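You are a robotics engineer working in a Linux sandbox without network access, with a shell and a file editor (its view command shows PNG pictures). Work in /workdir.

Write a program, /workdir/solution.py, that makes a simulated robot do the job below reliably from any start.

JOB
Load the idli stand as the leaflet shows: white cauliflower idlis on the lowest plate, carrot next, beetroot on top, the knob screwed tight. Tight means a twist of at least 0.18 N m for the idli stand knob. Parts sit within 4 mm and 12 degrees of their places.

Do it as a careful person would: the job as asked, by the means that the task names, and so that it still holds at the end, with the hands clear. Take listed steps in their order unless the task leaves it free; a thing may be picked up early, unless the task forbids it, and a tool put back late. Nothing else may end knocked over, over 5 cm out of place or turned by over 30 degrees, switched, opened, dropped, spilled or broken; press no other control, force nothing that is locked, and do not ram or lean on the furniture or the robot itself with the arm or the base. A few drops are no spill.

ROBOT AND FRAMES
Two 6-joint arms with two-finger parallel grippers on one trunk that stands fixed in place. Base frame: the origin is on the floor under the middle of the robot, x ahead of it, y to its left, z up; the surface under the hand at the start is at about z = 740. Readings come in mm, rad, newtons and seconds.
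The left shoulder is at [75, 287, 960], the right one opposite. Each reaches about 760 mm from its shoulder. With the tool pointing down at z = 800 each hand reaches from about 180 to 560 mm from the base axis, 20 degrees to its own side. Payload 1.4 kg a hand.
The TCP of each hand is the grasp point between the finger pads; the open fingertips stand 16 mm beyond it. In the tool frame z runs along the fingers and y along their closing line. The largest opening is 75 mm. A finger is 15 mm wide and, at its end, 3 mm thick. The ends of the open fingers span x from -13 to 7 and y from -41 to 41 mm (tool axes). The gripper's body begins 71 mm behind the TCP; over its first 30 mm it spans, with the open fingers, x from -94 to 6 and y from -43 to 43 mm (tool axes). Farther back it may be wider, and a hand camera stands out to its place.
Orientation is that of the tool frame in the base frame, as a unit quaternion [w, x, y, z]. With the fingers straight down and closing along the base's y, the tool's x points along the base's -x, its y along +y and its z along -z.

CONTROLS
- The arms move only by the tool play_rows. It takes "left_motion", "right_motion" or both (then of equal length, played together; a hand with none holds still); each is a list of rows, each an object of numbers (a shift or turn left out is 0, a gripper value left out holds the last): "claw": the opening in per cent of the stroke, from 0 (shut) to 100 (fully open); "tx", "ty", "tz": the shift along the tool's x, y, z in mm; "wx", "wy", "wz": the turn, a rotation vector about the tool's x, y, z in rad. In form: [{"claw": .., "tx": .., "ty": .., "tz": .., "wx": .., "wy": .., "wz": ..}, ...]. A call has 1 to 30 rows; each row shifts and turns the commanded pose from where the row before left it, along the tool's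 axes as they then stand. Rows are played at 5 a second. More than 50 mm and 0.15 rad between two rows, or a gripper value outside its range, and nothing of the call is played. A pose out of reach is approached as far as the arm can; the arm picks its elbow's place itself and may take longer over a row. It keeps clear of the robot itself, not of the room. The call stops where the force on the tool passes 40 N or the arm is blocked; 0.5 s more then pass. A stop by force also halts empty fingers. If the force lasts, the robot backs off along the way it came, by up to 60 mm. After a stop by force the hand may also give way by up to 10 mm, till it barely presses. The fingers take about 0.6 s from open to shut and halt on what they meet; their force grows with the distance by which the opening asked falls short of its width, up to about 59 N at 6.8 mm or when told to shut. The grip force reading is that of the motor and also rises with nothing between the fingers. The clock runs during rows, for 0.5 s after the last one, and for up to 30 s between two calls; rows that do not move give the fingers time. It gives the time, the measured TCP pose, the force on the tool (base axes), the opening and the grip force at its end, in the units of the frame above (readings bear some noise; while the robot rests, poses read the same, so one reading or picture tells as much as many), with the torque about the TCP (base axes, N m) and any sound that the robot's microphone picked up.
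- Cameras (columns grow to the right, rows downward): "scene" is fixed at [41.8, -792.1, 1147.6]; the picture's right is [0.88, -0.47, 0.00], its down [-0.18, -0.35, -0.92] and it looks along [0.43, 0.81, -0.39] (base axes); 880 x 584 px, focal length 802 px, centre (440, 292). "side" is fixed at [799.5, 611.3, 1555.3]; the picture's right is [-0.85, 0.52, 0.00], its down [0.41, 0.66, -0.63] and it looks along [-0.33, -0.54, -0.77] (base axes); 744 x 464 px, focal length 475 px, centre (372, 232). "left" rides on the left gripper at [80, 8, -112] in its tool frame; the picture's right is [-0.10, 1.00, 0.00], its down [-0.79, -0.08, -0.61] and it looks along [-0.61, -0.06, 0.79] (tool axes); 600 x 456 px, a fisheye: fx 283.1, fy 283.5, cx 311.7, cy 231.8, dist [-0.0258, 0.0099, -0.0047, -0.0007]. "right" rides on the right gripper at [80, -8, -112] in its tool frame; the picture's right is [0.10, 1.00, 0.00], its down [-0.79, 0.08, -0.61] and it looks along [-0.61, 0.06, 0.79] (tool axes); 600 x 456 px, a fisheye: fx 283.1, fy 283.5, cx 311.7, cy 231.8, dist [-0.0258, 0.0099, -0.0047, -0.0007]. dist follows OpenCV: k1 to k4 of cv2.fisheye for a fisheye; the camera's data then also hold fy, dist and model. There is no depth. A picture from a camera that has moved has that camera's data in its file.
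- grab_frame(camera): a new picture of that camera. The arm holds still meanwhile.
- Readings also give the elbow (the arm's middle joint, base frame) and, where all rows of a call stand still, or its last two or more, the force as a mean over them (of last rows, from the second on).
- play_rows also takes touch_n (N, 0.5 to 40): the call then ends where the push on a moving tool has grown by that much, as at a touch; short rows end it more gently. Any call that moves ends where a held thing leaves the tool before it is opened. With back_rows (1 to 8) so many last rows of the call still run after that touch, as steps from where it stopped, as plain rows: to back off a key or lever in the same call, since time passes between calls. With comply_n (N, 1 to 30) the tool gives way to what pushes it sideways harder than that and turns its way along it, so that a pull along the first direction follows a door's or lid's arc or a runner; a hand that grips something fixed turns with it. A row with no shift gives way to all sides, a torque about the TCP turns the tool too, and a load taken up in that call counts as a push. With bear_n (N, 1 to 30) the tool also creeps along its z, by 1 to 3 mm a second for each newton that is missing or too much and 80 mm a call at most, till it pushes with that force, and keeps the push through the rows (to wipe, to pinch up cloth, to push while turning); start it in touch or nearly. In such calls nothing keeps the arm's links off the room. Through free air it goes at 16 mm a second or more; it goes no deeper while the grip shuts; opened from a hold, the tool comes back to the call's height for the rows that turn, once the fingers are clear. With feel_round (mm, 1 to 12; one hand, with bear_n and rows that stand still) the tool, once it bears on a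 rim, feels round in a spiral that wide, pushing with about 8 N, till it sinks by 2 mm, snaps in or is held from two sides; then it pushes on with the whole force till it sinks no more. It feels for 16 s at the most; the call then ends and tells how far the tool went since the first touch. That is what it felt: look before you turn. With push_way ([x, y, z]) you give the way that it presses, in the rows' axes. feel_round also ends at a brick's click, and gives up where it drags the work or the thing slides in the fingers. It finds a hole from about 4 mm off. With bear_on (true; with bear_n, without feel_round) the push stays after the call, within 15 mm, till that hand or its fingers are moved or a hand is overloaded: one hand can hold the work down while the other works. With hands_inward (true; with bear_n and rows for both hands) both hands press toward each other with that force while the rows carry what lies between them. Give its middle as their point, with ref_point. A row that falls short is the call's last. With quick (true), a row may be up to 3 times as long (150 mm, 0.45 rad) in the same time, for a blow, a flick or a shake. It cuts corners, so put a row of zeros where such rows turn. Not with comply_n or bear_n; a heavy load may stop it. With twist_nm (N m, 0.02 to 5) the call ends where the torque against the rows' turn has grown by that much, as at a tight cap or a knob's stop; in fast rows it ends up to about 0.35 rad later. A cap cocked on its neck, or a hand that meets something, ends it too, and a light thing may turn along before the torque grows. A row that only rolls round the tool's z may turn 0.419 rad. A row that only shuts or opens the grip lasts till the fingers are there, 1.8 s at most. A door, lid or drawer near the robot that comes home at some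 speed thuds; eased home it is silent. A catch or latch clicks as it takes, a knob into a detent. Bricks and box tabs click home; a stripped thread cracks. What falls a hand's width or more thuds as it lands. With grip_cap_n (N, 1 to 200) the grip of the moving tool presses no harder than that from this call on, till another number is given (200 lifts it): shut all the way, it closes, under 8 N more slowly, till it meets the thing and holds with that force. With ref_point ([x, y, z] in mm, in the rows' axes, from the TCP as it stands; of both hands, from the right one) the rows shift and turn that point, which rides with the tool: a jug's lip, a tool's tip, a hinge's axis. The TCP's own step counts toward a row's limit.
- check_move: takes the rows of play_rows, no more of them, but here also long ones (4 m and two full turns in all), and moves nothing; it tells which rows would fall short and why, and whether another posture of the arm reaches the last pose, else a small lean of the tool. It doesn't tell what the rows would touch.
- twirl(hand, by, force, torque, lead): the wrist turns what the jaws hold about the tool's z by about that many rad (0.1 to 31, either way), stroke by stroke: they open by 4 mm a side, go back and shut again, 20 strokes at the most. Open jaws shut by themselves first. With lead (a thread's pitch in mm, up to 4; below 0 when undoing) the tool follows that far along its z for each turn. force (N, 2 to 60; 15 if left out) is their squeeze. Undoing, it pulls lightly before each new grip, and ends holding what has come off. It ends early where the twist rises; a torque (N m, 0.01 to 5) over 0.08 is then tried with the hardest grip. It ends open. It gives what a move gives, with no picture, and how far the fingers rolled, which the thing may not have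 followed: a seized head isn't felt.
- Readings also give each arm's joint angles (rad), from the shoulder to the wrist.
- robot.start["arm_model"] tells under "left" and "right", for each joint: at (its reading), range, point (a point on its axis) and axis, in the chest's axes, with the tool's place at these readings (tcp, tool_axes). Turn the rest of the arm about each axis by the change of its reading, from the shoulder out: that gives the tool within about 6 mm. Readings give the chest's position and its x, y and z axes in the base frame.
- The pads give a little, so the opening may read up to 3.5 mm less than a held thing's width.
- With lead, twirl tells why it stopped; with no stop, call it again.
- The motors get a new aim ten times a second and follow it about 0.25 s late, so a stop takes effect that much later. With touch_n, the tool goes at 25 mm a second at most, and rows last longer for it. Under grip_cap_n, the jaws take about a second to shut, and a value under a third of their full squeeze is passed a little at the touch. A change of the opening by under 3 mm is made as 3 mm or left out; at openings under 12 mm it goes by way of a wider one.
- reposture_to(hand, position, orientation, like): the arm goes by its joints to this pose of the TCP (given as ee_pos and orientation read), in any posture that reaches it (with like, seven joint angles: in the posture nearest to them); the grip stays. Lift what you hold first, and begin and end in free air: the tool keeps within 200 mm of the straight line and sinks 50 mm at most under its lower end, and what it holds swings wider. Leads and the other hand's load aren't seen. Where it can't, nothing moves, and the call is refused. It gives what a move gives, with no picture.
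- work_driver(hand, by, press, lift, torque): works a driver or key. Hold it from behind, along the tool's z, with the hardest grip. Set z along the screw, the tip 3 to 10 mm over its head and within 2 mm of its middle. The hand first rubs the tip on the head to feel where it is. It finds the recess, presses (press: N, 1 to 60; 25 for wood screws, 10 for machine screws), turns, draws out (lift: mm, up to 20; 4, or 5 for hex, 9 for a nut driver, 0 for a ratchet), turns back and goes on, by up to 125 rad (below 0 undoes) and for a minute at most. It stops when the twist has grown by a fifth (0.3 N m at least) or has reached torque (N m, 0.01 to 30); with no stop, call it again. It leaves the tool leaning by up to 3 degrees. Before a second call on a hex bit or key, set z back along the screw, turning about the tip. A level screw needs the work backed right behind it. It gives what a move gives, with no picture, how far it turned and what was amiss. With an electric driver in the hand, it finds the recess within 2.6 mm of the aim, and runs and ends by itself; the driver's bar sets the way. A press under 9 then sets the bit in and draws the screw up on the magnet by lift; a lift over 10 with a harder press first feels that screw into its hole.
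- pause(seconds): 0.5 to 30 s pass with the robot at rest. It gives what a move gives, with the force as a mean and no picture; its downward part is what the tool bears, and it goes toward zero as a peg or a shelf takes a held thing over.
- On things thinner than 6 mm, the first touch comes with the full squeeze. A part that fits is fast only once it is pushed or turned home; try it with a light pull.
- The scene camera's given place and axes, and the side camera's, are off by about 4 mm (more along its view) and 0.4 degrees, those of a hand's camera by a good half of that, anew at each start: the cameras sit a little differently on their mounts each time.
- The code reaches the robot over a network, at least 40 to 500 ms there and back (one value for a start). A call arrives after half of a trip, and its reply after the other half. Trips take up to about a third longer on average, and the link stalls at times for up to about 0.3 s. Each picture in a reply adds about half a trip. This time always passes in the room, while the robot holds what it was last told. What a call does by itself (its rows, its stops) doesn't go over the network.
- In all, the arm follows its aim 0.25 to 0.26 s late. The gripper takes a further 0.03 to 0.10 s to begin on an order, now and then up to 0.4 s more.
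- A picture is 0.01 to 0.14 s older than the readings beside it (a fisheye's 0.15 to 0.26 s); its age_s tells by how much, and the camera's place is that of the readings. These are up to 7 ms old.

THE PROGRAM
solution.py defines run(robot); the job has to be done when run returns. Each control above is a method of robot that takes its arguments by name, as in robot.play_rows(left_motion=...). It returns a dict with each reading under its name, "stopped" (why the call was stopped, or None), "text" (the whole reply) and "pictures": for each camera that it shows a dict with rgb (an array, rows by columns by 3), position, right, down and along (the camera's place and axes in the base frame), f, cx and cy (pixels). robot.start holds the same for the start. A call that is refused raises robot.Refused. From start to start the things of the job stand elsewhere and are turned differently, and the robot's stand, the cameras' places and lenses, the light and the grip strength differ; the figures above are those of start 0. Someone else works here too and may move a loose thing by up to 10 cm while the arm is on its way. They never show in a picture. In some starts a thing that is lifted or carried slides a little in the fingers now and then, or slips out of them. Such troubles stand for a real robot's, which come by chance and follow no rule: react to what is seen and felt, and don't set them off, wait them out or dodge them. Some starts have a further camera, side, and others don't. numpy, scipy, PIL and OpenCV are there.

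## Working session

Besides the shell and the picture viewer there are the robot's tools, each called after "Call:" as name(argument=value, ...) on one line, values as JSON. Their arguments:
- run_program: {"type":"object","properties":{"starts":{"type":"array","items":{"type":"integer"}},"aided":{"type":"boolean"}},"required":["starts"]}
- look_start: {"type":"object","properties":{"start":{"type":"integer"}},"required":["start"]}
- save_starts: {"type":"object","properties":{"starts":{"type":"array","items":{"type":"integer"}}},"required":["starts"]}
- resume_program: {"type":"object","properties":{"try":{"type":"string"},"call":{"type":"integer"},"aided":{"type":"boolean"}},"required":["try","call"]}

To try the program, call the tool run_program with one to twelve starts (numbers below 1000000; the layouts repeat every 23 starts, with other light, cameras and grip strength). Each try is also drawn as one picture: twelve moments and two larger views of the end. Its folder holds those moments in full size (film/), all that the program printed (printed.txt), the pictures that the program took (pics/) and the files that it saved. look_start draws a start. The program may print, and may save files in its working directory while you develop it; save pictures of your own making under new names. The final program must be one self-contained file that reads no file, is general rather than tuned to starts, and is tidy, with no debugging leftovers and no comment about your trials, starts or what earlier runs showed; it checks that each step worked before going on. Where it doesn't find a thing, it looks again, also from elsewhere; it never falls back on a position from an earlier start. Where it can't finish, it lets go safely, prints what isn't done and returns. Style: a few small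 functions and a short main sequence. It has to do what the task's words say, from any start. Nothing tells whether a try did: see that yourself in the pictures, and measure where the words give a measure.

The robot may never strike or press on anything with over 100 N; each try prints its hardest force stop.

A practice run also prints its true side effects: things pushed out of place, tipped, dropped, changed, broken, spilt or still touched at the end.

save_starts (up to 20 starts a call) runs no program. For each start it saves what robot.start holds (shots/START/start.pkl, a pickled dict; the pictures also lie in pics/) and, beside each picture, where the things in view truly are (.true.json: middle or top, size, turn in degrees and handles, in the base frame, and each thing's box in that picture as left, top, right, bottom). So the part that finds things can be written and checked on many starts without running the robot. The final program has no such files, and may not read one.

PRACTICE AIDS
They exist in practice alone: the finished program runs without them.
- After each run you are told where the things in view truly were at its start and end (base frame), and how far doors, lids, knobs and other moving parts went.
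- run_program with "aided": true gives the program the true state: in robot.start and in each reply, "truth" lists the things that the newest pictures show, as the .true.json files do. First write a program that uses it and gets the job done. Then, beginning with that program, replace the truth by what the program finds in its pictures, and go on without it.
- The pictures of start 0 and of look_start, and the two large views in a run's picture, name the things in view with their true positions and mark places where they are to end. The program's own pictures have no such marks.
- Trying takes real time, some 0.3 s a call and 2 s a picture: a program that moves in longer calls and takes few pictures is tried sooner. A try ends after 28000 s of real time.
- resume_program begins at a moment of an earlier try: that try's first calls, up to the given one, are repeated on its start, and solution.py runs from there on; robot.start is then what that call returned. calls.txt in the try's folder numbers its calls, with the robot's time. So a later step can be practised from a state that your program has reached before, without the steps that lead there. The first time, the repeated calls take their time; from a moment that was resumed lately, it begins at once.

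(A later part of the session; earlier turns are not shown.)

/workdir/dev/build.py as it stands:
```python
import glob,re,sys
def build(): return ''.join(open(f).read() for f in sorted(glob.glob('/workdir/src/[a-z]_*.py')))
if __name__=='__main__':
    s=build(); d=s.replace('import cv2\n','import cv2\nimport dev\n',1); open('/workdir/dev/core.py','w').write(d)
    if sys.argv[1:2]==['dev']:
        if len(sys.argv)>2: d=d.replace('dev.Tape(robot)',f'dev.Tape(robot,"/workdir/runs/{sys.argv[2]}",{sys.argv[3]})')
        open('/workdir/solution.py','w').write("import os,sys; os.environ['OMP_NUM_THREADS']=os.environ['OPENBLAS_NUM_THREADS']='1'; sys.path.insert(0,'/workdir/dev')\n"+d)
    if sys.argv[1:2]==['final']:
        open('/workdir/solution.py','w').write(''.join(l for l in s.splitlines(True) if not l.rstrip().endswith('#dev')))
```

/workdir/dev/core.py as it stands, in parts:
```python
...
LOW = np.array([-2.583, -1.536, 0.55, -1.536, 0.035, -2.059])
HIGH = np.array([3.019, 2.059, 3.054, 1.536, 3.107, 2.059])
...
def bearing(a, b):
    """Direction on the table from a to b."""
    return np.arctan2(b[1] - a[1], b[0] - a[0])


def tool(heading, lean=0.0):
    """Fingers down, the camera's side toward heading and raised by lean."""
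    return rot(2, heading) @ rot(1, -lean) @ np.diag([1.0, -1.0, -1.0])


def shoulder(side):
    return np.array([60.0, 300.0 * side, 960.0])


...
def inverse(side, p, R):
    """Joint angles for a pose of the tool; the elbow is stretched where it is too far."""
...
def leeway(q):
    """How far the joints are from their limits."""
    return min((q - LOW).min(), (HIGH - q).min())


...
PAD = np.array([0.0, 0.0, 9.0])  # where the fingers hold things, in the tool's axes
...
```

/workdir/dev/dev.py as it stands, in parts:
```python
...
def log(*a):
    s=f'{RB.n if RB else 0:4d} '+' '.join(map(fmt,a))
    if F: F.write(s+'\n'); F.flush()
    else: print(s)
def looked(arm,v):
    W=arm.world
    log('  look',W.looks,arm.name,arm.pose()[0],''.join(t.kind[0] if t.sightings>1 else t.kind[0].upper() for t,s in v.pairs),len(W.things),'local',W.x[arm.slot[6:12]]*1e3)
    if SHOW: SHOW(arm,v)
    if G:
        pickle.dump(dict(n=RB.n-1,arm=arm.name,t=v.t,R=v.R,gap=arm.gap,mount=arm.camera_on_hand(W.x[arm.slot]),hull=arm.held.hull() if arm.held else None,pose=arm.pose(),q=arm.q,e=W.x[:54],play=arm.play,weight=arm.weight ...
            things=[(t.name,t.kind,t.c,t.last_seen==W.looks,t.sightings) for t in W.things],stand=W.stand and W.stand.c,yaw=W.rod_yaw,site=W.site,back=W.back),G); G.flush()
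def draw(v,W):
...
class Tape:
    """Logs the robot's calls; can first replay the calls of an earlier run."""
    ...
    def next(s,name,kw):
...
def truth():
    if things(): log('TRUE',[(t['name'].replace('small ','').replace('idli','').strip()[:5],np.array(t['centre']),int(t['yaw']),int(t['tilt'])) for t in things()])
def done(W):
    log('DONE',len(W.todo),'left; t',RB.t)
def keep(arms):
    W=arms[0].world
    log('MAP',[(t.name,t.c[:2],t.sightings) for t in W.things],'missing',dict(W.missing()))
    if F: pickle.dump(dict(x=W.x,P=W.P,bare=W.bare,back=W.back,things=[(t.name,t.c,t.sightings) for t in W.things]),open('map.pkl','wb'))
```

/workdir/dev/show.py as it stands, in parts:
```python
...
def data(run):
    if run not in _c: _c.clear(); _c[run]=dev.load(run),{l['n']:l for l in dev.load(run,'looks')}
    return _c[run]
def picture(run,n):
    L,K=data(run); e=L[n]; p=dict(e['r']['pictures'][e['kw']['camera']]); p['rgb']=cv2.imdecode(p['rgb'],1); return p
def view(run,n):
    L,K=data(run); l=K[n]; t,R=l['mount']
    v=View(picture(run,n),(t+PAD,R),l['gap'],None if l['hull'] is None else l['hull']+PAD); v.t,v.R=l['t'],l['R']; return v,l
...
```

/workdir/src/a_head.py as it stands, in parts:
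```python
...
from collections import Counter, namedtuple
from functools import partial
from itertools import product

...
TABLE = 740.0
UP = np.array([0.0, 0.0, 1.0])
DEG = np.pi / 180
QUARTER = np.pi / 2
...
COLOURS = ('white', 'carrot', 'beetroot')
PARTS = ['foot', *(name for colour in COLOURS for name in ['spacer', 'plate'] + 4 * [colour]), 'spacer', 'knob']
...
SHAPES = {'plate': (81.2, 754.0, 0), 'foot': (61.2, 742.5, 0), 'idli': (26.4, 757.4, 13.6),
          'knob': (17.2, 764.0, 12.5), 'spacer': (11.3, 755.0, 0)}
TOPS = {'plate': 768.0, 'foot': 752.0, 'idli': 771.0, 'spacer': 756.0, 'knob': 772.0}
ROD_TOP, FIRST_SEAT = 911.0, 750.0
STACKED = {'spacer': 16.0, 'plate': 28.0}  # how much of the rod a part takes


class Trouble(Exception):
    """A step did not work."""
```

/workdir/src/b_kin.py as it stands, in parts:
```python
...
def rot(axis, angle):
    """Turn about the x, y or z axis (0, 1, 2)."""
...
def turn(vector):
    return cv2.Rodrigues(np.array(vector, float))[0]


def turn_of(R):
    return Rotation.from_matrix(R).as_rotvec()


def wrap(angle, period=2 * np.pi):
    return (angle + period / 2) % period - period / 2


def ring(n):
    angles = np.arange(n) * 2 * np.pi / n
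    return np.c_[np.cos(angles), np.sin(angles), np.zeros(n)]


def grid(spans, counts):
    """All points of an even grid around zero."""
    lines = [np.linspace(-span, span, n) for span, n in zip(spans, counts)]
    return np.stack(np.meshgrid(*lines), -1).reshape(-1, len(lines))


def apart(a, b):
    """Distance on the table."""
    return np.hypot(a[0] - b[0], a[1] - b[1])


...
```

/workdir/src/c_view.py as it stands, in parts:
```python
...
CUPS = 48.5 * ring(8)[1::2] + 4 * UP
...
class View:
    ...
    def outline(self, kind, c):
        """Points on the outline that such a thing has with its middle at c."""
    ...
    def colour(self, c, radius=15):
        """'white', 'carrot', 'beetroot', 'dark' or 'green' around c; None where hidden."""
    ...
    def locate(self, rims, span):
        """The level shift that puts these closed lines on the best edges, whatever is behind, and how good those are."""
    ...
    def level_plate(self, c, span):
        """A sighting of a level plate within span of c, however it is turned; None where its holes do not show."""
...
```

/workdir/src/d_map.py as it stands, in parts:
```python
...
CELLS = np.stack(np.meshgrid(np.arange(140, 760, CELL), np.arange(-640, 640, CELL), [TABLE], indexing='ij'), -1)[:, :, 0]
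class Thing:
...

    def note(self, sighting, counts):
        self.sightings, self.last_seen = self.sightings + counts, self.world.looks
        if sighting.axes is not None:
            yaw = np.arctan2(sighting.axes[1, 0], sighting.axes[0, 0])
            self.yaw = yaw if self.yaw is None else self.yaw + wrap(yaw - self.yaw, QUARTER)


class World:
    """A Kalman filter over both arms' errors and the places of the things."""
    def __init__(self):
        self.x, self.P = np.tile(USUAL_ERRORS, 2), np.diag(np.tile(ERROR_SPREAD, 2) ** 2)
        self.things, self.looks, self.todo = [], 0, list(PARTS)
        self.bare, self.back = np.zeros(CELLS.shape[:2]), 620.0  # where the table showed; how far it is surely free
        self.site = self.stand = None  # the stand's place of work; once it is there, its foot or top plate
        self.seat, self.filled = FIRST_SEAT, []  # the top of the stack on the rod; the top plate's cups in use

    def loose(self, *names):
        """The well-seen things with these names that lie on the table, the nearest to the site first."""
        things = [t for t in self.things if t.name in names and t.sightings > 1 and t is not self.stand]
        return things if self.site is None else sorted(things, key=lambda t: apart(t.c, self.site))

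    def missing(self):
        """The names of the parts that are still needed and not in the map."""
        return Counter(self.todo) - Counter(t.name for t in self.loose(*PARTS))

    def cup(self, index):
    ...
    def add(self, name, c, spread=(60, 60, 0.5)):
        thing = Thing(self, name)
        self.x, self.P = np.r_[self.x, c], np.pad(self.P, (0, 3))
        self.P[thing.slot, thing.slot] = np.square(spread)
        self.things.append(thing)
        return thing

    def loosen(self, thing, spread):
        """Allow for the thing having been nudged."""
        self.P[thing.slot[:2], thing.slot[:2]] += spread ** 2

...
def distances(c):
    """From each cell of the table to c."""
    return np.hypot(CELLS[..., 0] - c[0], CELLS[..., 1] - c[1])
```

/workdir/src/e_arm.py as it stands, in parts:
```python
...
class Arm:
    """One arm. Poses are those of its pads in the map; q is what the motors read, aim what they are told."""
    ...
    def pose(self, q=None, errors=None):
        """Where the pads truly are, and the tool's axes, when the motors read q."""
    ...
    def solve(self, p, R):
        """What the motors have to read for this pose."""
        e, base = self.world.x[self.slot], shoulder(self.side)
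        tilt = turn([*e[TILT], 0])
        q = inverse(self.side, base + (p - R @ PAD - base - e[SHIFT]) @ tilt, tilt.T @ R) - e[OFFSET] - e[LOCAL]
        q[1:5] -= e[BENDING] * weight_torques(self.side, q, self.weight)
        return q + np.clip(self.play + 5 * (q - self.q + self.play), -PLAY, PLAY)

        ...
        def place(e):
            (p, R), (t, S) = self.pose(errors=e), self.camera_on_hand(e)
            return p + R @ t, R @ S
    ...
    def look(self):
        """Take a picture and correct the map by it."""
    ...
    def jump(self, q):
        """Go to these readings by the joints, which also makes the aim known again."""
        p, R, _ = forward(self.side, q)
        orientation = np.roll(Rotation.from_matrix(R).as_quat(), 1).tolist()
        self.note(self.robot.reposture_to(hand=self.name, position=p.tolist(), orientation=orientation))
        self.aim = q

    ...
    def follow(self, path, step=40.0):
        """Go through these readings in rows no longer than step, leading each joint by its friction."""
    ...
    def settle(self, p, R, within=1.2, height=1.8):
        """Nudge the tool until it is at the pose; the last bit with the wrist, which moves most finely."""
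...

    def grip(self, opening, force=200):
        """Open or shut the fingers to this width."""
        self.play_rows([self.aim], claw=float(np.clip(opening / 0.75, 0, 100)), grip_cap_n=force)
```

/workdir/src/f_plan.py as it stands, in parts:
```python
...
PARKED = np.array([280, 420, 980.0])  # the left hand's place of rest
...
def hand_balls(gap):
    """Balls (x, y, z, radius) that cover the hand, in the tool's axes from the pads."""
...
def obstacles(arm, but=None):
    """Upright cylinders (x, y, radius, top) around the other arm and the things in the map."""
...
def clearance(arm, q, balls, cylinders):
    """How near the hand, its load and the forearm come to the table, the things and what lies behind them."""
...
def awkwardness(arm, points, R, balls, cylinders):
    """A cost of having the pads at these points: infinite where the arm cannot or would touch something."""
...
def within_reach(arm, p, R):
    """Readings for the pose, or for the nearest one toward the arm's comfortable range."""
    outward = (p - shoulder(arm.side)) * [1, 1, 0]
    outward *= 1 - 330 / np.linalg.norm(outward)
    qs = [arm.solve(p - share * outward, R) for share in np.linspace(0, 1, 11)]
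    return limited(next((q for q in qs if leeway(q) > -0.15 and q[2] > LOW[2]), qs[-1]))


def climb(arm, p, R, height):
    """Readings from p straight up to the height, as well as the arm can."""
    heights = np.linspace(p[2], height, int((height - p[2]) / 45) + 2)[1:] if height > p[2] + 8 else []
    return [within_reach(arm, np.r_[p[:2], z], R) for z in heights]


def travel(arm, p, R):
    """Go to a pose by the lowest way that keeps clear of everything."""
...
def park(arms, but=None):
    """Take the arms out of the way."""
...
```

```bash
cd /workdir && python3 dev/build.py && cat > tmp/t_cup2.py <<'E'
import sys,re; sys.path.insert(0,'/workdir/dev')
from show import *
rows=[]
for r in range(12):
    run=f'/workdir/runs/013_start{r}'; L,K=data(run)
    for line in open(run+'/log.txt'):
        if 'in cup' not in line: continue
        n=int(line.split()[0])-1
        v,l=view(run,n); old=np.array(re.findall(r'-?\d+\.\d*',line.split('[')[1])[:2],float)
        cups=l['stand']+CUPS@rot(2,l['yaw']).T
        i=np.linalg.norm(cups-l['pose'][0],axis=1).argmin()
        s=v.level_plate(l['stand'],3)
        if s is None: print(r,n,'no plate'); continue
        c2=s.c+CUPS@s.axes.T; c=c2[np.linalg.norm(c2-cups[i],axis=1).argmin()]
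        sh,sc=v.locate([v.outline('idli',c)],9)
        tr=None
        for m in range(n,min(n+3,len(L))):
            t=L[m]['r'].get('truth'); t=t['things'] if isinstance(t,dict) else t
            if not t: continue
            P=[x for x in t if 'plate' in x['name'] and abs(x['centre'][2]-l['stand'][2])<8]
            if not P: continue
            p=P[0]; tc=np.array(p['centre'])+CUPS@rot(2,p['yaw']*DEG).T; tc=tc[np.linalg.norm((tc-p['centre'])-(c-s.c),axis=1).argmin()]
            I=[x for x in t if 'small' in x['name'] and np.linalg.norm(tc-x['centre'])<12]
            if I: tr=np.array(I[0]['centre'])-tc; tilt=I[0]['tilt']; break
        if tr is None: continue
        rows.append(np.r_[old-tr[:2],sh[:2]-tr[:2],np.hypot(*tr[:2]),tr[2],min(tilt,180-tilt),sc])
        if np.hypot(*rows[-1][:2])>2 or np.hypot(*rows[-1][2:4])>1.6 or rows[-1][4]>2.8: print(r,n,'true',tr,tilt,'old',old,'new',sh[:2],round(sc,2),v.colour(c+8*UP),'plate-map',s.c-l['stand'])
R=np.array(rows); print(len(R),'rms old',np.sqrt((R[:,:2]**2).sum(1).mean()).round(2),'new',np.sqrt((R[:,2:4]**2).sum(1).mean()).round(2),'true',np.percentile(R[:,4],[50,90,100]),'score',np.percentile(R[:,7],[0,10,50]).round(2)*100)
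E
python3 tmp/t_cup2.py; grep -h "plate at" runs/013_*/log.txt | awk '{print $(NF-1)}' | sort | uniq -c
```

```text
1 183 true [-0.6 -1.1  0. ] 2 old [ 2.4 -0.9] new [ 0.2 -2. ] 0.72 white plate-map [-0.3  0.5 -0.4]
3 232 true [0.2 0.7 0. ] 2 old [-1.2  1. ] new [-1.4  1. ] 0.78 white plate-map [ 0.2  0.1 -0. ]
4 215 no plate
4 318 no plate
4 424 no plate
4 528 no plate
5 173 true [-0.3 -0.2 -1. ] 2 old [ 2. -1.] new [1.4 0.2] 0.76 white plate-map [ 0.9 -0.3 -0.2]
5 281 true [ 0.7 -1.2 -1. ] 1 old [ 1.5 -0.6] new [1.8 0.3] 0.78 carrot plate-map [ 0.1 -0.2 -0.6]
5 406 true [0.1 1.8 0. ] 3 old [ 0.5 -0.6] new [-0.1  1.4] 0.87 beetroot plate-map [ 0.3 -0.9 -1.6]
7 216 true [2.1 1.1 0. ] 5 old [-2.9 -1.6] new [2.1 0.6] 0.7 white plate-map [-5.  -2.3 -0.1]
7 229 true [2.1 1.1 1. ] 6 old [-1.5 -1.4] new [3.5 0.7] 0.7 white plate-map [-4.9 -2.1 -0.1]
7 248 true [3.  0.3 0. ] 4 old [-1.3 -1.6] new [3.1 0.9] 0.67 white plate-map [-4.2 -2.8 -0.3]
7 265 true [0.9 0.9 0. ] 2 old [-4.1 -2.2] new [-0.2  0.9] 0.83 white plate-map [-5.2 -3.3 -0.1]
7 281 true [2.1 1.8 1. ] 6 old [-2.1 -1.4] new [1.5 2.2] 0.85 white plate-map [-5.3 -3.7 -0.4]
7 293 true [4.1 1.8 1. ] 9 old [-1.8 -0.9] new [2.5 2.2] 0.84 white plate-map [-5.2 -3.1 -0.3]
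8 187 true [-0.1 -0.7  0. ] 1 old [ 0.8 -0.2] new [1.5 0. ] 0.67 white plate-map [-1.  -0.   0.5]
8 202 true [0.9 0.7 0. ] 2 old [-1.3  1.7] new [-0.6  2.2] 0.49 white plate-map [-1.2 -0.5 -0. ]
8 305 true [ 0.7 -0.9 -1. ] 1 old [ 2.2 -1.2] new [ 2.2 -0.1] 0.76 carrot plate-map [ 0.6 -0.3 -1. ]
9 375 true [-0.6 -0.6  0. ] 3 old [-1.  2.] new [-1.  -0.5] 0.91 carrot plate-map [ 0.2 -0.5 -0.2]
10 193 true [1.2 0.6 0. ] 2 old [1.1 3.7] new [1.8 0.4] 0.64 white plate-map [ 0.2 -0.3 -0.6]
10 208 true [0.4 0.7 0. ] 2 old [3.8 1. ] new [3.8 0.8] 0.56 white plate-map [-0.1 -0.3  0.2]
10 301 true [ 1.4 -1.5  0. ] 4 old [-1.1 -2.3] new [ 0.5 -1.2] 0.91 carrot plate-map [-1.   1.5  1.9]
10 346 true [ 0.6 -0.1  0. ] 2 old [-0.6  2.6] new [ 0.5 -0.5] 0.76 carrot plate-map [-0.5 -0.5  0.1]
10 359 true [-0.3  0.1  0. ] 3 old [-2.   2.3] new [-1.3  0.6] 0.76 carrot plate-map [-0.5 -0.2  0.2]
10 390 true [0.1 0.6 0. ] 2 old [-0.8 -2. ] new [-0.1 -1.2] 0.8 carrot plate-map [-0.8 -0.7 -0.1]
83 rms old 2.03 new 1.08 true [1.  2.  4.4] score [49. 63. 78.]
      7 False
     18 True
```

```bash
cd /workdir && cat > tmp/t.py <<'E'
import sys; sys.path.insert(0,'/workdir/dev')
from core import *
np.set_printoptions(precision=2,suppress=True,linewidth=200)
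for z in (924,945,960):
    print(z)
    for r in (280,310,340,370,400,430,460):
        p=shoulder(1)+[r*np.cos(-.8),r*np.sin(-.8),0]; p[2]=z; mid=bearing(p,shoulder(1))
        qs=[inverse(1,p-tool(mid+h)@PAD,tool(mid+h)) for h in np.array([-90,-45,0,45,90])*DEG]
        print(' ',r,np.array([leeway(q) for q in qs]),[int(np.minimum(q-LOW,HIGH-q).argmin()) for q in qs])
E
python3 tmp/t.py; grep -E "TROUBLE|GIVEN" runs/013_start9/log.txt | tail -5
```

```text
924
  280 [0.41 0.39 0.38 0.39 0.41] [3, 3, 3, 3, 3]
  310 [0.39 0.37 0.35 0.37 0.39] [3, 3, 3, 3, 3]
  340 [0.37 0.33 0.31 0.33 0.37] [3, 3, 3, 3, 3]
  370 [0.33 0.27 0.24 0.27 0.33] [3, 3, 3, 3, 3]
  400 [0.27 0.19 0.15 0.19 0.27] [3, 3, 3, 3, 3]
  430 [0.19 0.08 0.01 0.08 0.19] [3, 3, 3, 3, 3]
  460 [ 0.08 -0.31 -0.31 -0.31  0.08] [3, 2, 2, 2, 3]
945
  280 [0.32 0.31 0.3  0.31 0.32] [3, 3, 3, 3, 3]
  310 [0.31 0.28 0.27 0.28 0.31] [3, 3, 3, 3, 3]
  340 [0.28 0.24 0.22 0.24 0.28] [3, 3, 3, 3, 3]
  370 [0.24 0.19 0.16 0.19 0.24] [3, 3, 3, 3, 3]
  400 [0.19 0.11 0.06 0.11 0.19] [3, 3, 3, 3, 3]
  430 [ 0.11 -0.03 -0.12 -0.03  0.11] [3, 3, 3, 3, 3]
  460 [-0.03 -0.31 -0.31 -0.31 -0.03] [3, 2, 2, 2, 3]
960
  280 [0.26 0.25 0.24 0.25 0.26] [3, 3, 3, 3, 3]
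  310 [0.25 0.23 0.21 0.23 0.25] [3, 3, 3, 3, 3]
  340 [0.23 0.19 0.16 0.19 0.23] [3, 3, 3, 3, 3]
  370 [0.19 0.13 0.1  0.13 0.19] [3, 3, 3, 3, 3]
  400 [ 0.13  0.04 -0.01  0.04  0.13] [3, 3, 3, 3, 3]
  430 [ 0.04 -0.12 -0.31 -0.12  0.04] [3, 3, 2, 3, 3]
  460 [-0.12 -0.31 -0.31 -0.31 -0.12] [3, 2, 2, 2, 3]
 972 TROUBLE knob there is no knob to be seen
1034 TROUBLE knob there is no knob to be seen
1096 TROUBLE knob there is no knob to be seen
1158 TROUBLE knob there is no knob to be seen
1158 GIVEN UP the knob could not be put in its place
```

```bash
cd /workdir && cat > src/g_hold.py <<'E'
# ---------------------------------------------------------------- taking and setting down

# How each kind is handled: height of the pads, height of the approach above that, opening to come with,
# least and greatest width when held, squeeze (N), weight (N).
Handling = namedtuple('Handling', 'height hover opening least most squeeze weight')
HANDLING = {'spacer': Handling(751.5, 55, 40, 19, 23.5, 200, 0.3), 'plate': Handling(764.5, 55, 42, 19, 23.5, 200, 1.5),
            'idli': Handling(759.5, 55, 64, 45, 55, 4, 0.3), 'knob': Handling(764, 55, 50, 29, 36, 200, 0.3),
            'foot': Handling(865, 70, 40, 6, 8.6, 200, 4.4)}
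Grip = namedtuple('Grip', 'arm heading lean end way')  # end: the heading at the goal; way: which goal
HEADINGS = np.arange(36) * 10 * DEG


class Load:
    """What a hand holds: its middle c, from the pads, and its axes, both in the tool's axes."""

    def __init__(self, arm, thing, yaw):
        p, R = arm.pose()
        self.name, self.kind, self.width, self.origin = thing.name, thing.kind, arm.gap, (thing.c, yaw)
        self.c, self.axes = (thing.c - p) @ R * [1, 0, 1], R.T @ rot(2, yaw)

    def hull(self):
        """Points around the load."""
        radius, height, _ = SHAPES[self.kind]
        rims = [(radius + 3) * ring(16) + UP * (z - height) for z in (TABLE, min(TOPS[self.kind], height + 14))]
        return self.c + np.concatenate(rims) @ self.axes.T

    def pose_for(self, c, yaw):
        """The hand's pose that has the load level at c."""
        R = rot(2, yaw) @ self.axes.T
        return c - R @ self.c, R

    def measure(self, view, p, R):
        """See how a spacer or a plate now sits in the fingers of a hand at this pose."""
        c, axes = p + R @ self.c, R @ self.axes
        if self.kind == 'spacer':
            shift, score = view.locate([c + radius * ring(40) @ axes.T for radius in (11.1, 6.9)], 6)
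            dev.log('   held', shift @ R, score)  #dev
            self.c = self.c + (score > 0.55) * shift @ R * [1, 0, 1]
        elif self.kind == 'plate':
            ahead, across = np.cross(R[:, 1], UP), R[:, 1]
            guesses = grid([8, 10, 0.3, 0.3], (9, 7, 13, 15)) @ block_diag([ahead, UP], [across, UP])
            if plate := view.plate(c, axes, guesses, np.array([3, 3, 3, 0.05, 0.05, 0.05])):
                dev.log('   held', (plate.c - c) @ R, turn_of(plate.axes @ axes.T) @ R / DEG)  #dev
                self.c, self.axes = (plate.c - p) @ R, R.T @ plate.axes


def grip_points(thing, c):
    """Where the pads hold the thing when its middle is at c, and where they hover above that."""
    how = HANDLING[thing.kind]
    p = c + UP * (how.height - SHAPES[thing.kind][1])
    return p, p + how.hover * UP


def costs(arm, thing, points, lean):
    """The awkwardness of having the pads at these points with the thing, for each heading."""
    balls, cylinders = hand_balls(HANDLING[thing.kind].opening), obstacles(arm, thing)
    return np.array([awkwardness(arm, points, tool(heading, lean), balls, cylinders) for heading in HEADINGS])


def choose_grip(arms, thing, ways, leans, yaw=None):
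    """The easiest grip to bring a thing's middle through the points of one of the ways, or None.

    There the thing is to have the yaw, if one is given, but for quarter turns."""
    start, end = np.meshgrid(HEADINGS, HEADINGS, indexing='ij')
    penalty = 0.1 * abs(wrap(start - end)) + sum(10 * (QUARTER / 2 - abs(wrap(start - h, QUARTER))) for h in thing.failed_headings)
    if yaw is not None:
        penalty[abs(wrap(thing.yaw_after(start, end) - yaw, QUARTER)) > 5.01 * DEG] = np.inf
    best, least = None, np.inf
    for (rank, lean), arm in product(enumerate(np.array(leans) * DEG), arms):
        taking = penalty + 0.3 * rank + costs(arm, thing, grip_points(thing, thing.c), lean)[:, None]
        for way, goals in enumerate(ways):
            if taking.min() + 1.5 < least:
                total = taking + costs(arm, thing, [grip_points(thing, c)[0] for c in goals], lean)
                if total.min() < least:
                    best, least = Grip(arm, start.flat[total.argmin()], lean, end.flat[total.argmin()], way), total.min()
    dev.log(' grip', thing.name, thing.c, best and (best.arm.name, np.array(best[1:4]) / DEG, best.way), least)  #dev
    return best


def hover(arms, thing, grip):
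    """Look at a thing from just above where it is to be taken."""
    arm, was = grip.arm, thing.c
    park(arms, arm)
    arm.grip(HANDLING[thing.kind].opening)
    travel(arm, grip_points(thing, thing.c)[1], tool(grip.heading, grip.lean))
    arm.look()
    if not thing.in_view or (thing.kind == 'plate' and thing.yaw is None):
        thing.failed_headings.append(grip.heading)
        thing.sightings = min(thing.sightings - 1, 2)
        raise Trouble(f'the {thing.kind} does not show where it was')
    if apart(thing.c, was) > 8:
        raise Trouble(f'the {thing.kind} is not where it was')


def take(thing, grip):
    """Go down on a thing, grip it and lift it."""
    arm, how, R = grip.arm, HANDLING[thing.kind], tool(grip.heading, grip.lean)
    p, above = grip_points(thing, thing.c)
    arm.line(p, R)
    arm.settle(p, R, 1.5)
    arm.grip(0, grip_cap_n=how.squeeze)
    dev.log(' gripped', thing.name, arm.gap, arm.pose()[0] - p)  #dev
    if not how.least <= arm.gap <= how.most:
        thing.failed_headings.append(grip.heading)
        arm.world.loosen(thing, 3)
        raise Trouble(f'the fingers did not close squarely on the {thing.kind}')
    arm.held, arm.weight = Load(arm, thing, thing.yaw_after(grip.heading, grip.heading)), how.weight
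    arm.world.things.remove(thing)
    arm.line(above, R)
    arm.look()


def let_go(arm):
    """Take the strain off the arm, open the fingers and draw back."""
    arm.held, arm.weight = None, 0.0
    arm.follow([arm.q])
    arm.grip(max(arm.gap + 11, 40))
    rise(arm)


def rise(arm):
    """Go straight up from the table or the stand, and off the rod if the hand is at it."""
    world, (p, R) = arm.world, arm.pose()
    top = min(p[2] + 50, ROD_TOP + 25)
    if any(apart(t.c, p) < 25 for t in [world.stand, *world.loose('foot')] if t):
        top = max(ROD_TOP, world.seat) + (45 if arm.held else 25)
    arm.follow([arm.q, *climb(arm, p, R, top, 25)], 38)


def set_down(arm, place, yaw):
    """Put the load on the table; returns it as a thing in the map."""
    load, world = arm.held, arm.world
    c = np.r_[place[:2], SHAPES[load.kind][1]]
    travel(arm, *load.pose_for(c + 55 * UP, yaw))
    arm.look()
    if any(apart(t.c, c) < SHAPES[t.kind][0] + SHAPES[load.kind][0] for t in world.loose(*PARTS)):
        raise Trouble(f'something lies where the {load.kind} was to go')
    p, R = load.pose_for(c, yaw)
    arm.line(p + 6 * UP, R)
    arm.settle(p + 6 * UP, R, 3, 3)
    arm.line(p - 2 * UP, R)
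    p, R = arm.pose()
    thing = world.add(load.name, np.r_[(p + R @ load.c)[:2], c[2]], (4, 4, 0.5))
    thing.sightings = 2
    let_go(arm)
    if not shows(arm, thing):
        raise Trouble(f'the {load.kind} is not where it was put')
    return thing


# ---------------------------------------------------------------- room on the table

def short(value, least):
    return np.maximum(least - value, 0)


def cheapest(cost):
    if not np.isfinite(cost.min()):
        raise Trouble('there is no room on the table')
    return CELLS[np.unravel_index(cost.argmin(), cost.shape)]


def upright_reach(arm):
    """How far from its shoulder the arm can turn the upright hand over the rod."""
    def slack(r):
        return leeway(arm.solve(shoulder(arm.side) * [1, 1, 0] + [0.7 * r, -0.7 * r * arm.side, ROD_TOP + 25], tool(np.pi - arm.side * np.pi / 4)))
    return next((r for r in range(420, 300, -5) if slack(r) > 0.1), 300)


def knob_arm(arms):
    return max(arms, key=lambda arm: upright_reach(arm) - apart(shoulder(arm.side), arm.world.site))


def choose_site(arms):
    """A place for the stand that both hands reach well, one of them upright."""
    world, reach = arms[0].world, [distances(shoulder(arm.side)) for arm in arms]
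    cost = 3 * np.min([short(upright_reach(arm), r) for arm, r in zip(arms, reach)], 0) + short(460, np.max(reach, 0))
    cost += np.where(world.room() < 68, np.inf, short(CELLS[..., 0], 310))
    for t in world.loose('plate', *COLOURS):
        cost += 0.3 * short(distances(t.c), 185) + np.where(distances(t.c) < 71 + SHAPES[t.kind][0], np.inf, 0)
    for t in world.loose('spacer', 'knob'):
        cost += 8 * (distances(t.c) < 140)
    return cheapest(cost)


def shift(arms, thing, users):
    """Move a part to a free place away from the stand's site that one of the users reaches well."""
    world, radius = arms[0].world, SHAPES[thing.kind][0]
    reach = np.min([distances(shoulder(arm.side)) for arm in users], 0)
    others = [distances(t.c) - SHAPES[t.kind][0] for t in world.things if t is not thing]
    room, away = np.min([world.room(), *others], 0) - radius, distances(world.site) - radius
    cost = 4 * short(room, 34) + 3 * short(away, 155) + 2 * short(440, reach) + short(CELLS[..., 0], 280) + short(reach, 250)
    cost += 0.05 * distances(thing.c) + 2 * short(450, abs(CELLS[..., 1]))
    cost[(room < 12) | (away < 90) | (distances(thing.c) < 30)] = np.inf
    for _ in range(8):
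        c = np.r_[cheapest(cost)[:2], thing.c[2]]
        if grip := choose_grip(arms, thing, [[c, c + 55 * UP]], (0, -15, -30, -40, -48)):
            hover(arms, thing, grip)
            take(thing, grip)
            return set_down(grip.arm, c, thing.yaw_after(grip.heading, grip.end))
        cost[distances(c) < 70] = np.inf
    raise Trouble(f'the {thing.kind} is out of reach')


def clear_site(arms):
    """Move the small parts off the stand's site."""
    world = arms[0].world
    for thing in world.loose('spacer', 'knob'):
        if thing in world.things and apart(thing.c, world.site) < 135:
            shift(arms, thing, [knob_arm(arms)] if thing.kind == 'knob' else arms)


def fetch(arms, users, name, ways, leans, yaw=None):
    """Have one of the users take a part so that it can go one of the ways; returns the grip and the part's yaw there.

    Of the idlis the farthest goes first, while most cups are free. A part that lies awkwardly is moved."""
    world = arms[0].world
    for _ in range(4):
        things = world.loose(name)
        if not things:
            raise Trouble(f'there is no {name} to be seen')
        if name in COLOURS:
            things.sort(key=lambda t: -min(apart(t.c, shoulder(arm.side)) for arm in users))
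        for thing in things:
            if grip := choose_grip(users, thing, ways, leans, yaw):
                hover(arms, thing, grip)
                end = thing.yaw_after(grip.heading, grip.end)
                askew = 0 if yaw is None else wrap(yaw - end, QUARTER)
                if abs(askew) > 8 * DEG:
                    break
                take(thing, grip)
                return grip, end + askew
        else:
            shift(arms, things[0], users)
    raise Trouble(f'no {name} can be brought to the stand')


E
cat > src/f_seek.py <<'E'
# ---------------------------------------------------------------- finding the parts

# Places of the left hand from which the table is looked over: x, y, z, heading and lean in degrees.
OUTLOOKS = [(350, 40, 970, 170, -12), (350, 120, 965, -115, 12), (400, 250, 950, -100, 20), (380, 300, 970, 180, -10),
            (470, 110, 965, 165, -25), (490, 330, 930, 180, -20), (330, 340, 890, 100, 20), (300, 380, 890, -100, 20)]
FAR_OUTLOOKS = [(530, 400, 900, 180, -25), (480, 450, 900, 120, 0), (550, 250, 940, 180, -30), (520, 300, 900, -120, 0),
                (540, 100, 960, 130, -20), (400, 480, 900, 180, 0), (260, 160, 960, 100, 0)]


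def look_from(arm, outlook):
    """Take a picture from one of the outlooks, mirrored for the right hand, if the hand gets there."""
    x, y, z, heading, lean = outlook
    q = within_reach(arm, np.array([x, y * arm.side, z], float), tool(heading * arm.side * DEG, lean * DEG))
    if clearance(arm, q, hand_balls(arm.gap), obstacles(arm)) > 15:
        with suppress(Trouble):
            travel(arm, *arm.pose(q))
        arm.look()


def nearest_outlooks(arm):
    return sorted(OUTLOOKS + FAR_OUTLOOKS, key=partial(apart, arm.pose()[0] * [1, arm.side, 1]))


def shows(arm, thing):
    """Whether a thing shows where the map has it, from here or from elsewhere."""
    arm.look()
    for outlook in nearest_outlooks(arm)[:3]:
        if not thing.in_view and thing in arm.world.things:
            look_from(arm, outlook)
    return thing.in_view


def survey(arms):
    """Look the table over with both hands, which also shows the errors of their readings."""
    for arm in arms:
        arm.jump(arm.solve(PARKED * [1, arm.side, 1], tool(np.pi, -0.15)))
    for arm in arms:
        park(arms, arm)
        for outlook in OUTLOOKS:
            look_from(arm, outlook)


def search(arms):
    """Look from place after place, beginning where a hand is, until no part is missing."""
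    world = arms[0].world
    for arm in sorted(arms, key=lambda a: -apart(a.pose()[0], PARKED * [1, a.side, 1])):
        for outlook in nearest_outlooks(arm):
            if not world.missing():
                return
            dev.log(' missing', dict(world.missing()))  #dev
            park(arms, arm)
            look_from(arm, outlook)
            if any(t.sightings == 1 and t.in_view and t.name in world.missing() for t in world.things):
                look_from(arm, np.add(outlook, (-15, 15, 10, 0, 0)))


E
cat > src/h_job.py <<'E'
# ---------------------------------------------------------------- the steps

def place_stand(arms, name):
    """Carry the stand to where both hands reach it. Gripping its square rod tells how that is turned."""
    world = arms[0].world
    if world.site is None:
        world.site = choose_site(arms)
    dev.log('site', world.site, [(apart(world.site, shoulder(a.side)), upright_reach(a)) for a in arms])  #dev
    clear_site(arms)
    if not world.loose(name):
        raise Trouble('the stand is not to be seen')
    stand = world.loose(name)[0]
    c = np.r_[world.site[:2], stand.c[2]]
    grip = choose_grip(arms, stand, [[c, c + 70 * UP]], (-35, -45, -55, -25), bearing(c, shoulder(-1)))
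    if not grip:
        raise Trouble('the stand is out of reach')
    hover(arms, stand, grip)
    take(stand, grip)
    world.stand = set_down(grip.arm, c, grip.end)
    world.stand.yaw = grip.end


def on_rod(world, kind, z):
    """The middle of a part on the rod's line whose underside is at z."""
    return np.r_[world.stand.c[:2], z + SHAPES[kind][1] - TABLE]


def lower(arm, z, yaw, aside=0):
    """Move the load along the rod until its underside is at z; tells how far above that it stays."""
    p, R = arm.held.pose_for(on_rod(arm.world, arm.held.kind, z) + aside, yaw)
    arm.line(p, R)
    dev.log(' lower', z, arm.pose()[0] - p, arm.gap)  #dev
    return arm.pose()[0][2] - p[2]


def find_stud(arm, yaw, depth):
    """Set the load's hole on the stud, trying around if need be, until it goes down by depth."""
    world, load = arm.world, arm.held
    travel(arm, *load.pose_for(on_rod(world, load.kind, ROD_TOP + 22), yaw))
    arm.look()
    for aside in np.r_[np.zeros((2, 3)), 2.5 * ring(6), 5 * ring(8)]:
        lower(arm, ROD_TOP + 7, yaw, aside)
        arm.look()
        arm.settle(*load.pose_for(on_rod(world, load.kind, ROD_TOP + 7) + aside, yaw), 0.7, 2.5)
        if lower(arm, ROD_TOP - 13, yaw, aside) < 13 - depth:
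            return
        world.loosen(world.stand, 0.5)
    raise Trouble(f'the {load.kind} does not go onto the rod')


def slide_down(arm, z, yaw):
    """Turn the load until it passes from the stud onto the square of the rod, and lower it to z."""
    for wiggle in np.array([0, 8, -8, 20, -20, 35, -35]) * DEG:
        if lower(arm, max(ROD_TOP - 32, z), yaw + wiggle) < 6:
            return lower(arm, z, yaw + wiggle)
        lower(arm, ROD_TOP - 10, yaw + wiggle)
    raise Trouble(f'the {arm.held.kind} does not pass onto the square of the rod')


def thread_on(arms, name, yaw=None):
    """Put a spacer or a plate over the rod and lower it onto the stack; returns the arm that did it."""
    world = arms[0].world
    lowest = max(world.seat, 790 - (HANDLING[name].height - TABLE))  # any lower, the rod meets the hand's camera
    way = [on_rod(world, name, z) for z in (ROD_TOP + 22, lowest)]
    grip, yaw = fetch(arms, arms, name, [way], (20, 25, 15, 5, -10, -25), yaw)
    find_stud(grip.arm, yaw, 7)
    try:
        slide_down(grip.arm, lowest, yaw)
    except Trouble:
        if grip.arm.held:  # what slips here runs down the rod by itself
            raise
    let_go(grip.arm)
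    world.loosen(world.stand, 1.5)
    world.seat += STACKED[name]
    return grip.arm


def add_spacer(arms, name):
    thread_on(arms, name).look()


def add_plate(arms, name):
    """Thread a plate on and see that it lies on the stack; from then on it stands for the stand."""
    world = arms[0].world
    clear_site(arms)
    arm = thread_on(arms, name, world.stand.yaw)
    plate = world.add(name, on_rod(world, name, world.seat - STACKED[name]), (2, 2, 3))
    world.things = [t for t in world.things if t is not world.stand]
    plate.yaw, world.stand, world.filled = world.stand.yaw, plate, []
    if not shows(arm, plate):
        raise Stuck('a plate does not lie on the stack')
    dev.log(' plate at', plate.c, plate.yaw / DEG % 90)  #dev


def off_cup(arm, name, cup):
    """How far an idli lies from the middle of its cup, judged by the plate's holes in the same picture."""
    world, view = arm.world, arm.look()
    c, plate = world.cup(cup), view.level_plate(world.stand.c, 3)
    if plate:
        c = min(plate.c + CUPS @ plate.axes.T, key=partial(apart, c))
    shift, score = view.locate([view.outline('idli', c)], 12)
    dev.log(' in cup', shift, score, bool(plate), view.colour(c + shift + 8 * UP))  #dev
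    if view.colour(c + shift + 8 * UP) not in (name, None) and score < 0.5:
        raise Trouble('the idli did not stay in its cup')
    return shift * (score > 0.5)


def serve(arms, name):
    """Put an idli into an empty cup of the top plate, and set it right if it does not sit in the middle."""
    world = arms[0].world
    empty = [cup for cup in range(4) if cup not in world.filled]
    ways = [[c + 3 * UP, c + 35 * UP, np.r_[c[:2], ROD_TOP + 20]] for c in map(world.cup, empty)]
    grip, yaw = fetch(arms, arms, name, ways, (0, -10, 10, -20, -30, -40))
    arm, cup, origin = grip.arm, empty[grip.way], grip.arm.held.origin
    for limit in (3, 3, 3.5, 4, np.inf):
        travel(arm, *arm.held.pose_for(world.cup(cup) + 35 * UP, yaw))
        arm.look()
        p, R = arm.held.pose_for(world.cup(cup), yaw)
        arm.line(p + 5 * UP, R)
        arm.settle(p + 3 * UP, R)
        let_go(arm)
        shift = off_cup(arm, name, cup)
        if np.linalg.norm(shift) < limit:
            return world.filled.append(cup)
        arm.grip(HANDLING['idli'].opening)
        take(world.add(name, world.cup(cup) + shift + UP), grip._replace(heading=yaw))
        arm.held.origin = origin


def over_knob(arm):
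    """Where the pads hold the knob on the stud, and the heading from which they can give it half a turn."""
    c = arm.world.stand.c
    return np.r_[c[:2], KNOB_HEIGHT], bearing(c, shoulder(arm.side)) + QUARTER


def wind(arm, start, end, press):
    """Turn the upright hand about the rod from one heading to another while it presses down (N)."""
    arm.weight, p = -press, over_knob(arm)[0]
    headings = np.linspace(start, end, int(abs(end - start) / 0.125) + 2)[1:]
    arm.follow([arm.solve(p, tool(heading)) for heading in headings], 15 if press > 5 else 40)


def grip_knob(arm, heading):
    """Open the fingers, turn the hand back from the heading and grip the knob anew."""
    how, (p, first) = HANDLING['knob'], over_knob(arm)
    wind(arm, heading, heading, 0)
    arm.grip(how.opening)
    wind(arm, heading, first, 0)
    arm.settle(p, tool(first))
    arm.grip(0, grip_cap_n=how.squeeze)
    if not how.least <= arm.gap <= how.most:
        raise Trouble('the fingers did not close on the knob')


def start_knob(arms, name):
    """Set the knob on the stud and turn it until a light pull no longer lifts it."""
    world, arm = arms[0].world, knob_arm(arms)
    fetch(arms, [arm], name, [[on_rod(world, name, z) for z in (ROD_TOP + 22, world.seat)]], (0,))
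    first = over_knob(arm)[1]
    find_stud(arm, first, 4)
    for _ in range(4):
        wind(arm, first, first - np.pi, 5)
        arm.weight = 0.0
        if lower(arm, ROD_TOP + 6, first - np.pi) < -7:
            world.seat += STACKED[name]
            return let_go(arm)
        grip_knob(arm, first - np.pi)
    raise Trouble('the knob does not take on its thread')


def tighten(arms, _):
    """Screw the knob down, half a turn to each grip. Once the stand turns along, press down to hold it."""
    world, arm = arms[0].world, knob_arm(arms)
    p, first = over_knob(arm)
    park(arms, arm)
    travel(arm, p + 35 * UP, tool(first))
    arm.look()
    heading, press, idle = first, 2, [0.06]
    for _ in range(24):
        grip_knob(arm, heading)
        heading = first
        wind(arm, heading, heading, press)
        while heading > first - np.pi + 0.01:
            step, yaw = min((45 if press < 5 else 10) * DEG, heading - first + np.pi), world.stand.yaw
            wind(arm, heading, heading - step, press)
            world.loosen(world.stand, 0.5)
            arm.look()
            heading, twist, spun = heading - step, arm.twist - np.median(idle), yaw - world.stand.yaw
            dev.log(' wind', (heading - first) / DEG, 'press', press, 'twist', arm.twist, twist, 'spun', spun / DEG, arm.gap, arm.pose()[0] - over_knob(arm)[0])  #dev
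            if press > 5 and twist > (0.25 if press > 25 else 0.33):
                return let_go(arm)
            if abs(spun) > 4 * DEG or (press < 5 and twist > 0.2):
                press = 20 if press < 5 else 28
                wind(arm, heading, heading, press)
            elif press < 5:
                idle.append(arm.twist)
    raise Trouble('the knob does not come tight')


STEPS = {'foot': place_stand, 'spacer': add_spacer, 'plate': add_plate, **dict.fromkeys(COLOURS, serve),
         'knob': start_knob, 'tightening': tighten}


def free_hands(arms):
    """Put back what a hand still holds, and draw an empty hand back from its work."""
    for arm in arms:
        if arm.held:
            rise(arm)
            set_down(arm, *arm.held.origin)
        elif arm.pose()[0][2] < ROD_TOP + 20:
            let_go(arm)
            arm.look()


def do_step(arms, name):
    """Do one step of the leaflet; after trouble, put things in order and begin it again."""
    for attempt in range(10):
        try:
            if attempt:
                free_hands(arms)
            if attempt or name == PARTS[0]:
                search(arms)
            return STEPS[name](arms, name)
        except Trouble as trouble:
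            print(f'{name}: {trouble}')
            dev.log('TROUBLE', name, trouble); dev.truth()  #dev
    raise Stuck(f'the step "{name}" did not work')


def run(robot):
    robot = dev.Tape(robot)  #dev
    world = World()
    arms = [Arm(robot, name, world) for name in ('left', 'right')]
    try:
        survey(arms)
        dev.keep(arms)  #dev
        while world.todo:
            do_step(arms, world.todo[0])
            world.todo.pop(0)
            dev.done(world)  #dev
    except (Stuck, Trouble, robot.Refused) as trouble:
        print(f'Stopped: {trouble}. Not done: {", ".join(world.todo)}')
        dev.log('GIVEN UP', trouble)  #dev
    for tidy in (free_hands, park):
        with suppress(Trouble, robot.Refused):
            tidy(arms)
E
python3 - <<'E'
import re
def sub(f,a,b):
    s=open(f).read(); assert s.count(a)==1,(f,a,s.count(a)); open(f,'w').write(s.replace(a,b))
sub('src/a_head.py',"from functools import partial\n","from contextlib import suppress\nfrom functools import partial\n")
sub('src/a_head.py',"ROD_TOP, FIRST_SEAT = 911.0, 750.0\nSTACKED = {'spacer': 16.0, 'plate': 28.0}  # how much of the rod a part takes\n",
 "ROD_TOP, FIRST_SEAT, KNOB_HEIGHT = 911.0, 750.0, 924.0\nSTACKED = {'spacer': 16.0, 'plate': 28.0, 'knob': 38.0}  # how much higher a part makes the stack\n")
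sub('src/a_head.py','''    """A step did not work."""
''','''    """A step did not work, but may be tried again."""


class Stuck(Exception):
    """The job cannot be finished."""
''')
sub('src/d_map.py',"[], 0, list(PARTS)","[], 0, [*PARTS, 'tightening']")
sub('src/d_map.py',"        return Counter(self.todo) - Counter(t.name for t in self.loose(*PARTS))\n",
"""        lost = [self.stand.name] if self.stand and self.stand not in self.things else []
        return Counter(n for n in self.todo if n in PARTS) - Counter(t.name for t in self.loose(*PARTS)) + Counter(lost)
""")
sub('src/d_map.py',"    def note(self, sighting, counts):",'''    def yaw_after(self, start, end):
        """Its yaw once a hand that took it at one heading has turned to another."""
        return end if self.yaw is None else self.yaw + end - start

    def note(self, sighting, counts):''')
sub('src/e_arm.py','''    def grip(self, opening, force=200):''','''    def grip(self, opening, **options):''')
sub('src/e_arm.py',"100)), grip_cap_n=force)","100)), **options)")
sub('src/f_plan.py',"def climb(arm, p, R, height):","def climb(arm, p, R, height, step=45.0):")
sub('src/f_plan.py',"int((height - p[2]) / 45)","int((height - p[2]) / step)")
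sub('dev/dev.py',"yaw=W.rod_yaw","yaw=W.stand and W.stand.yaw")
E
python3 dev/build.py; python3 -c "
import sys; sys.path.insert(0,'dev'); import core"
```

```text
(no output)
```

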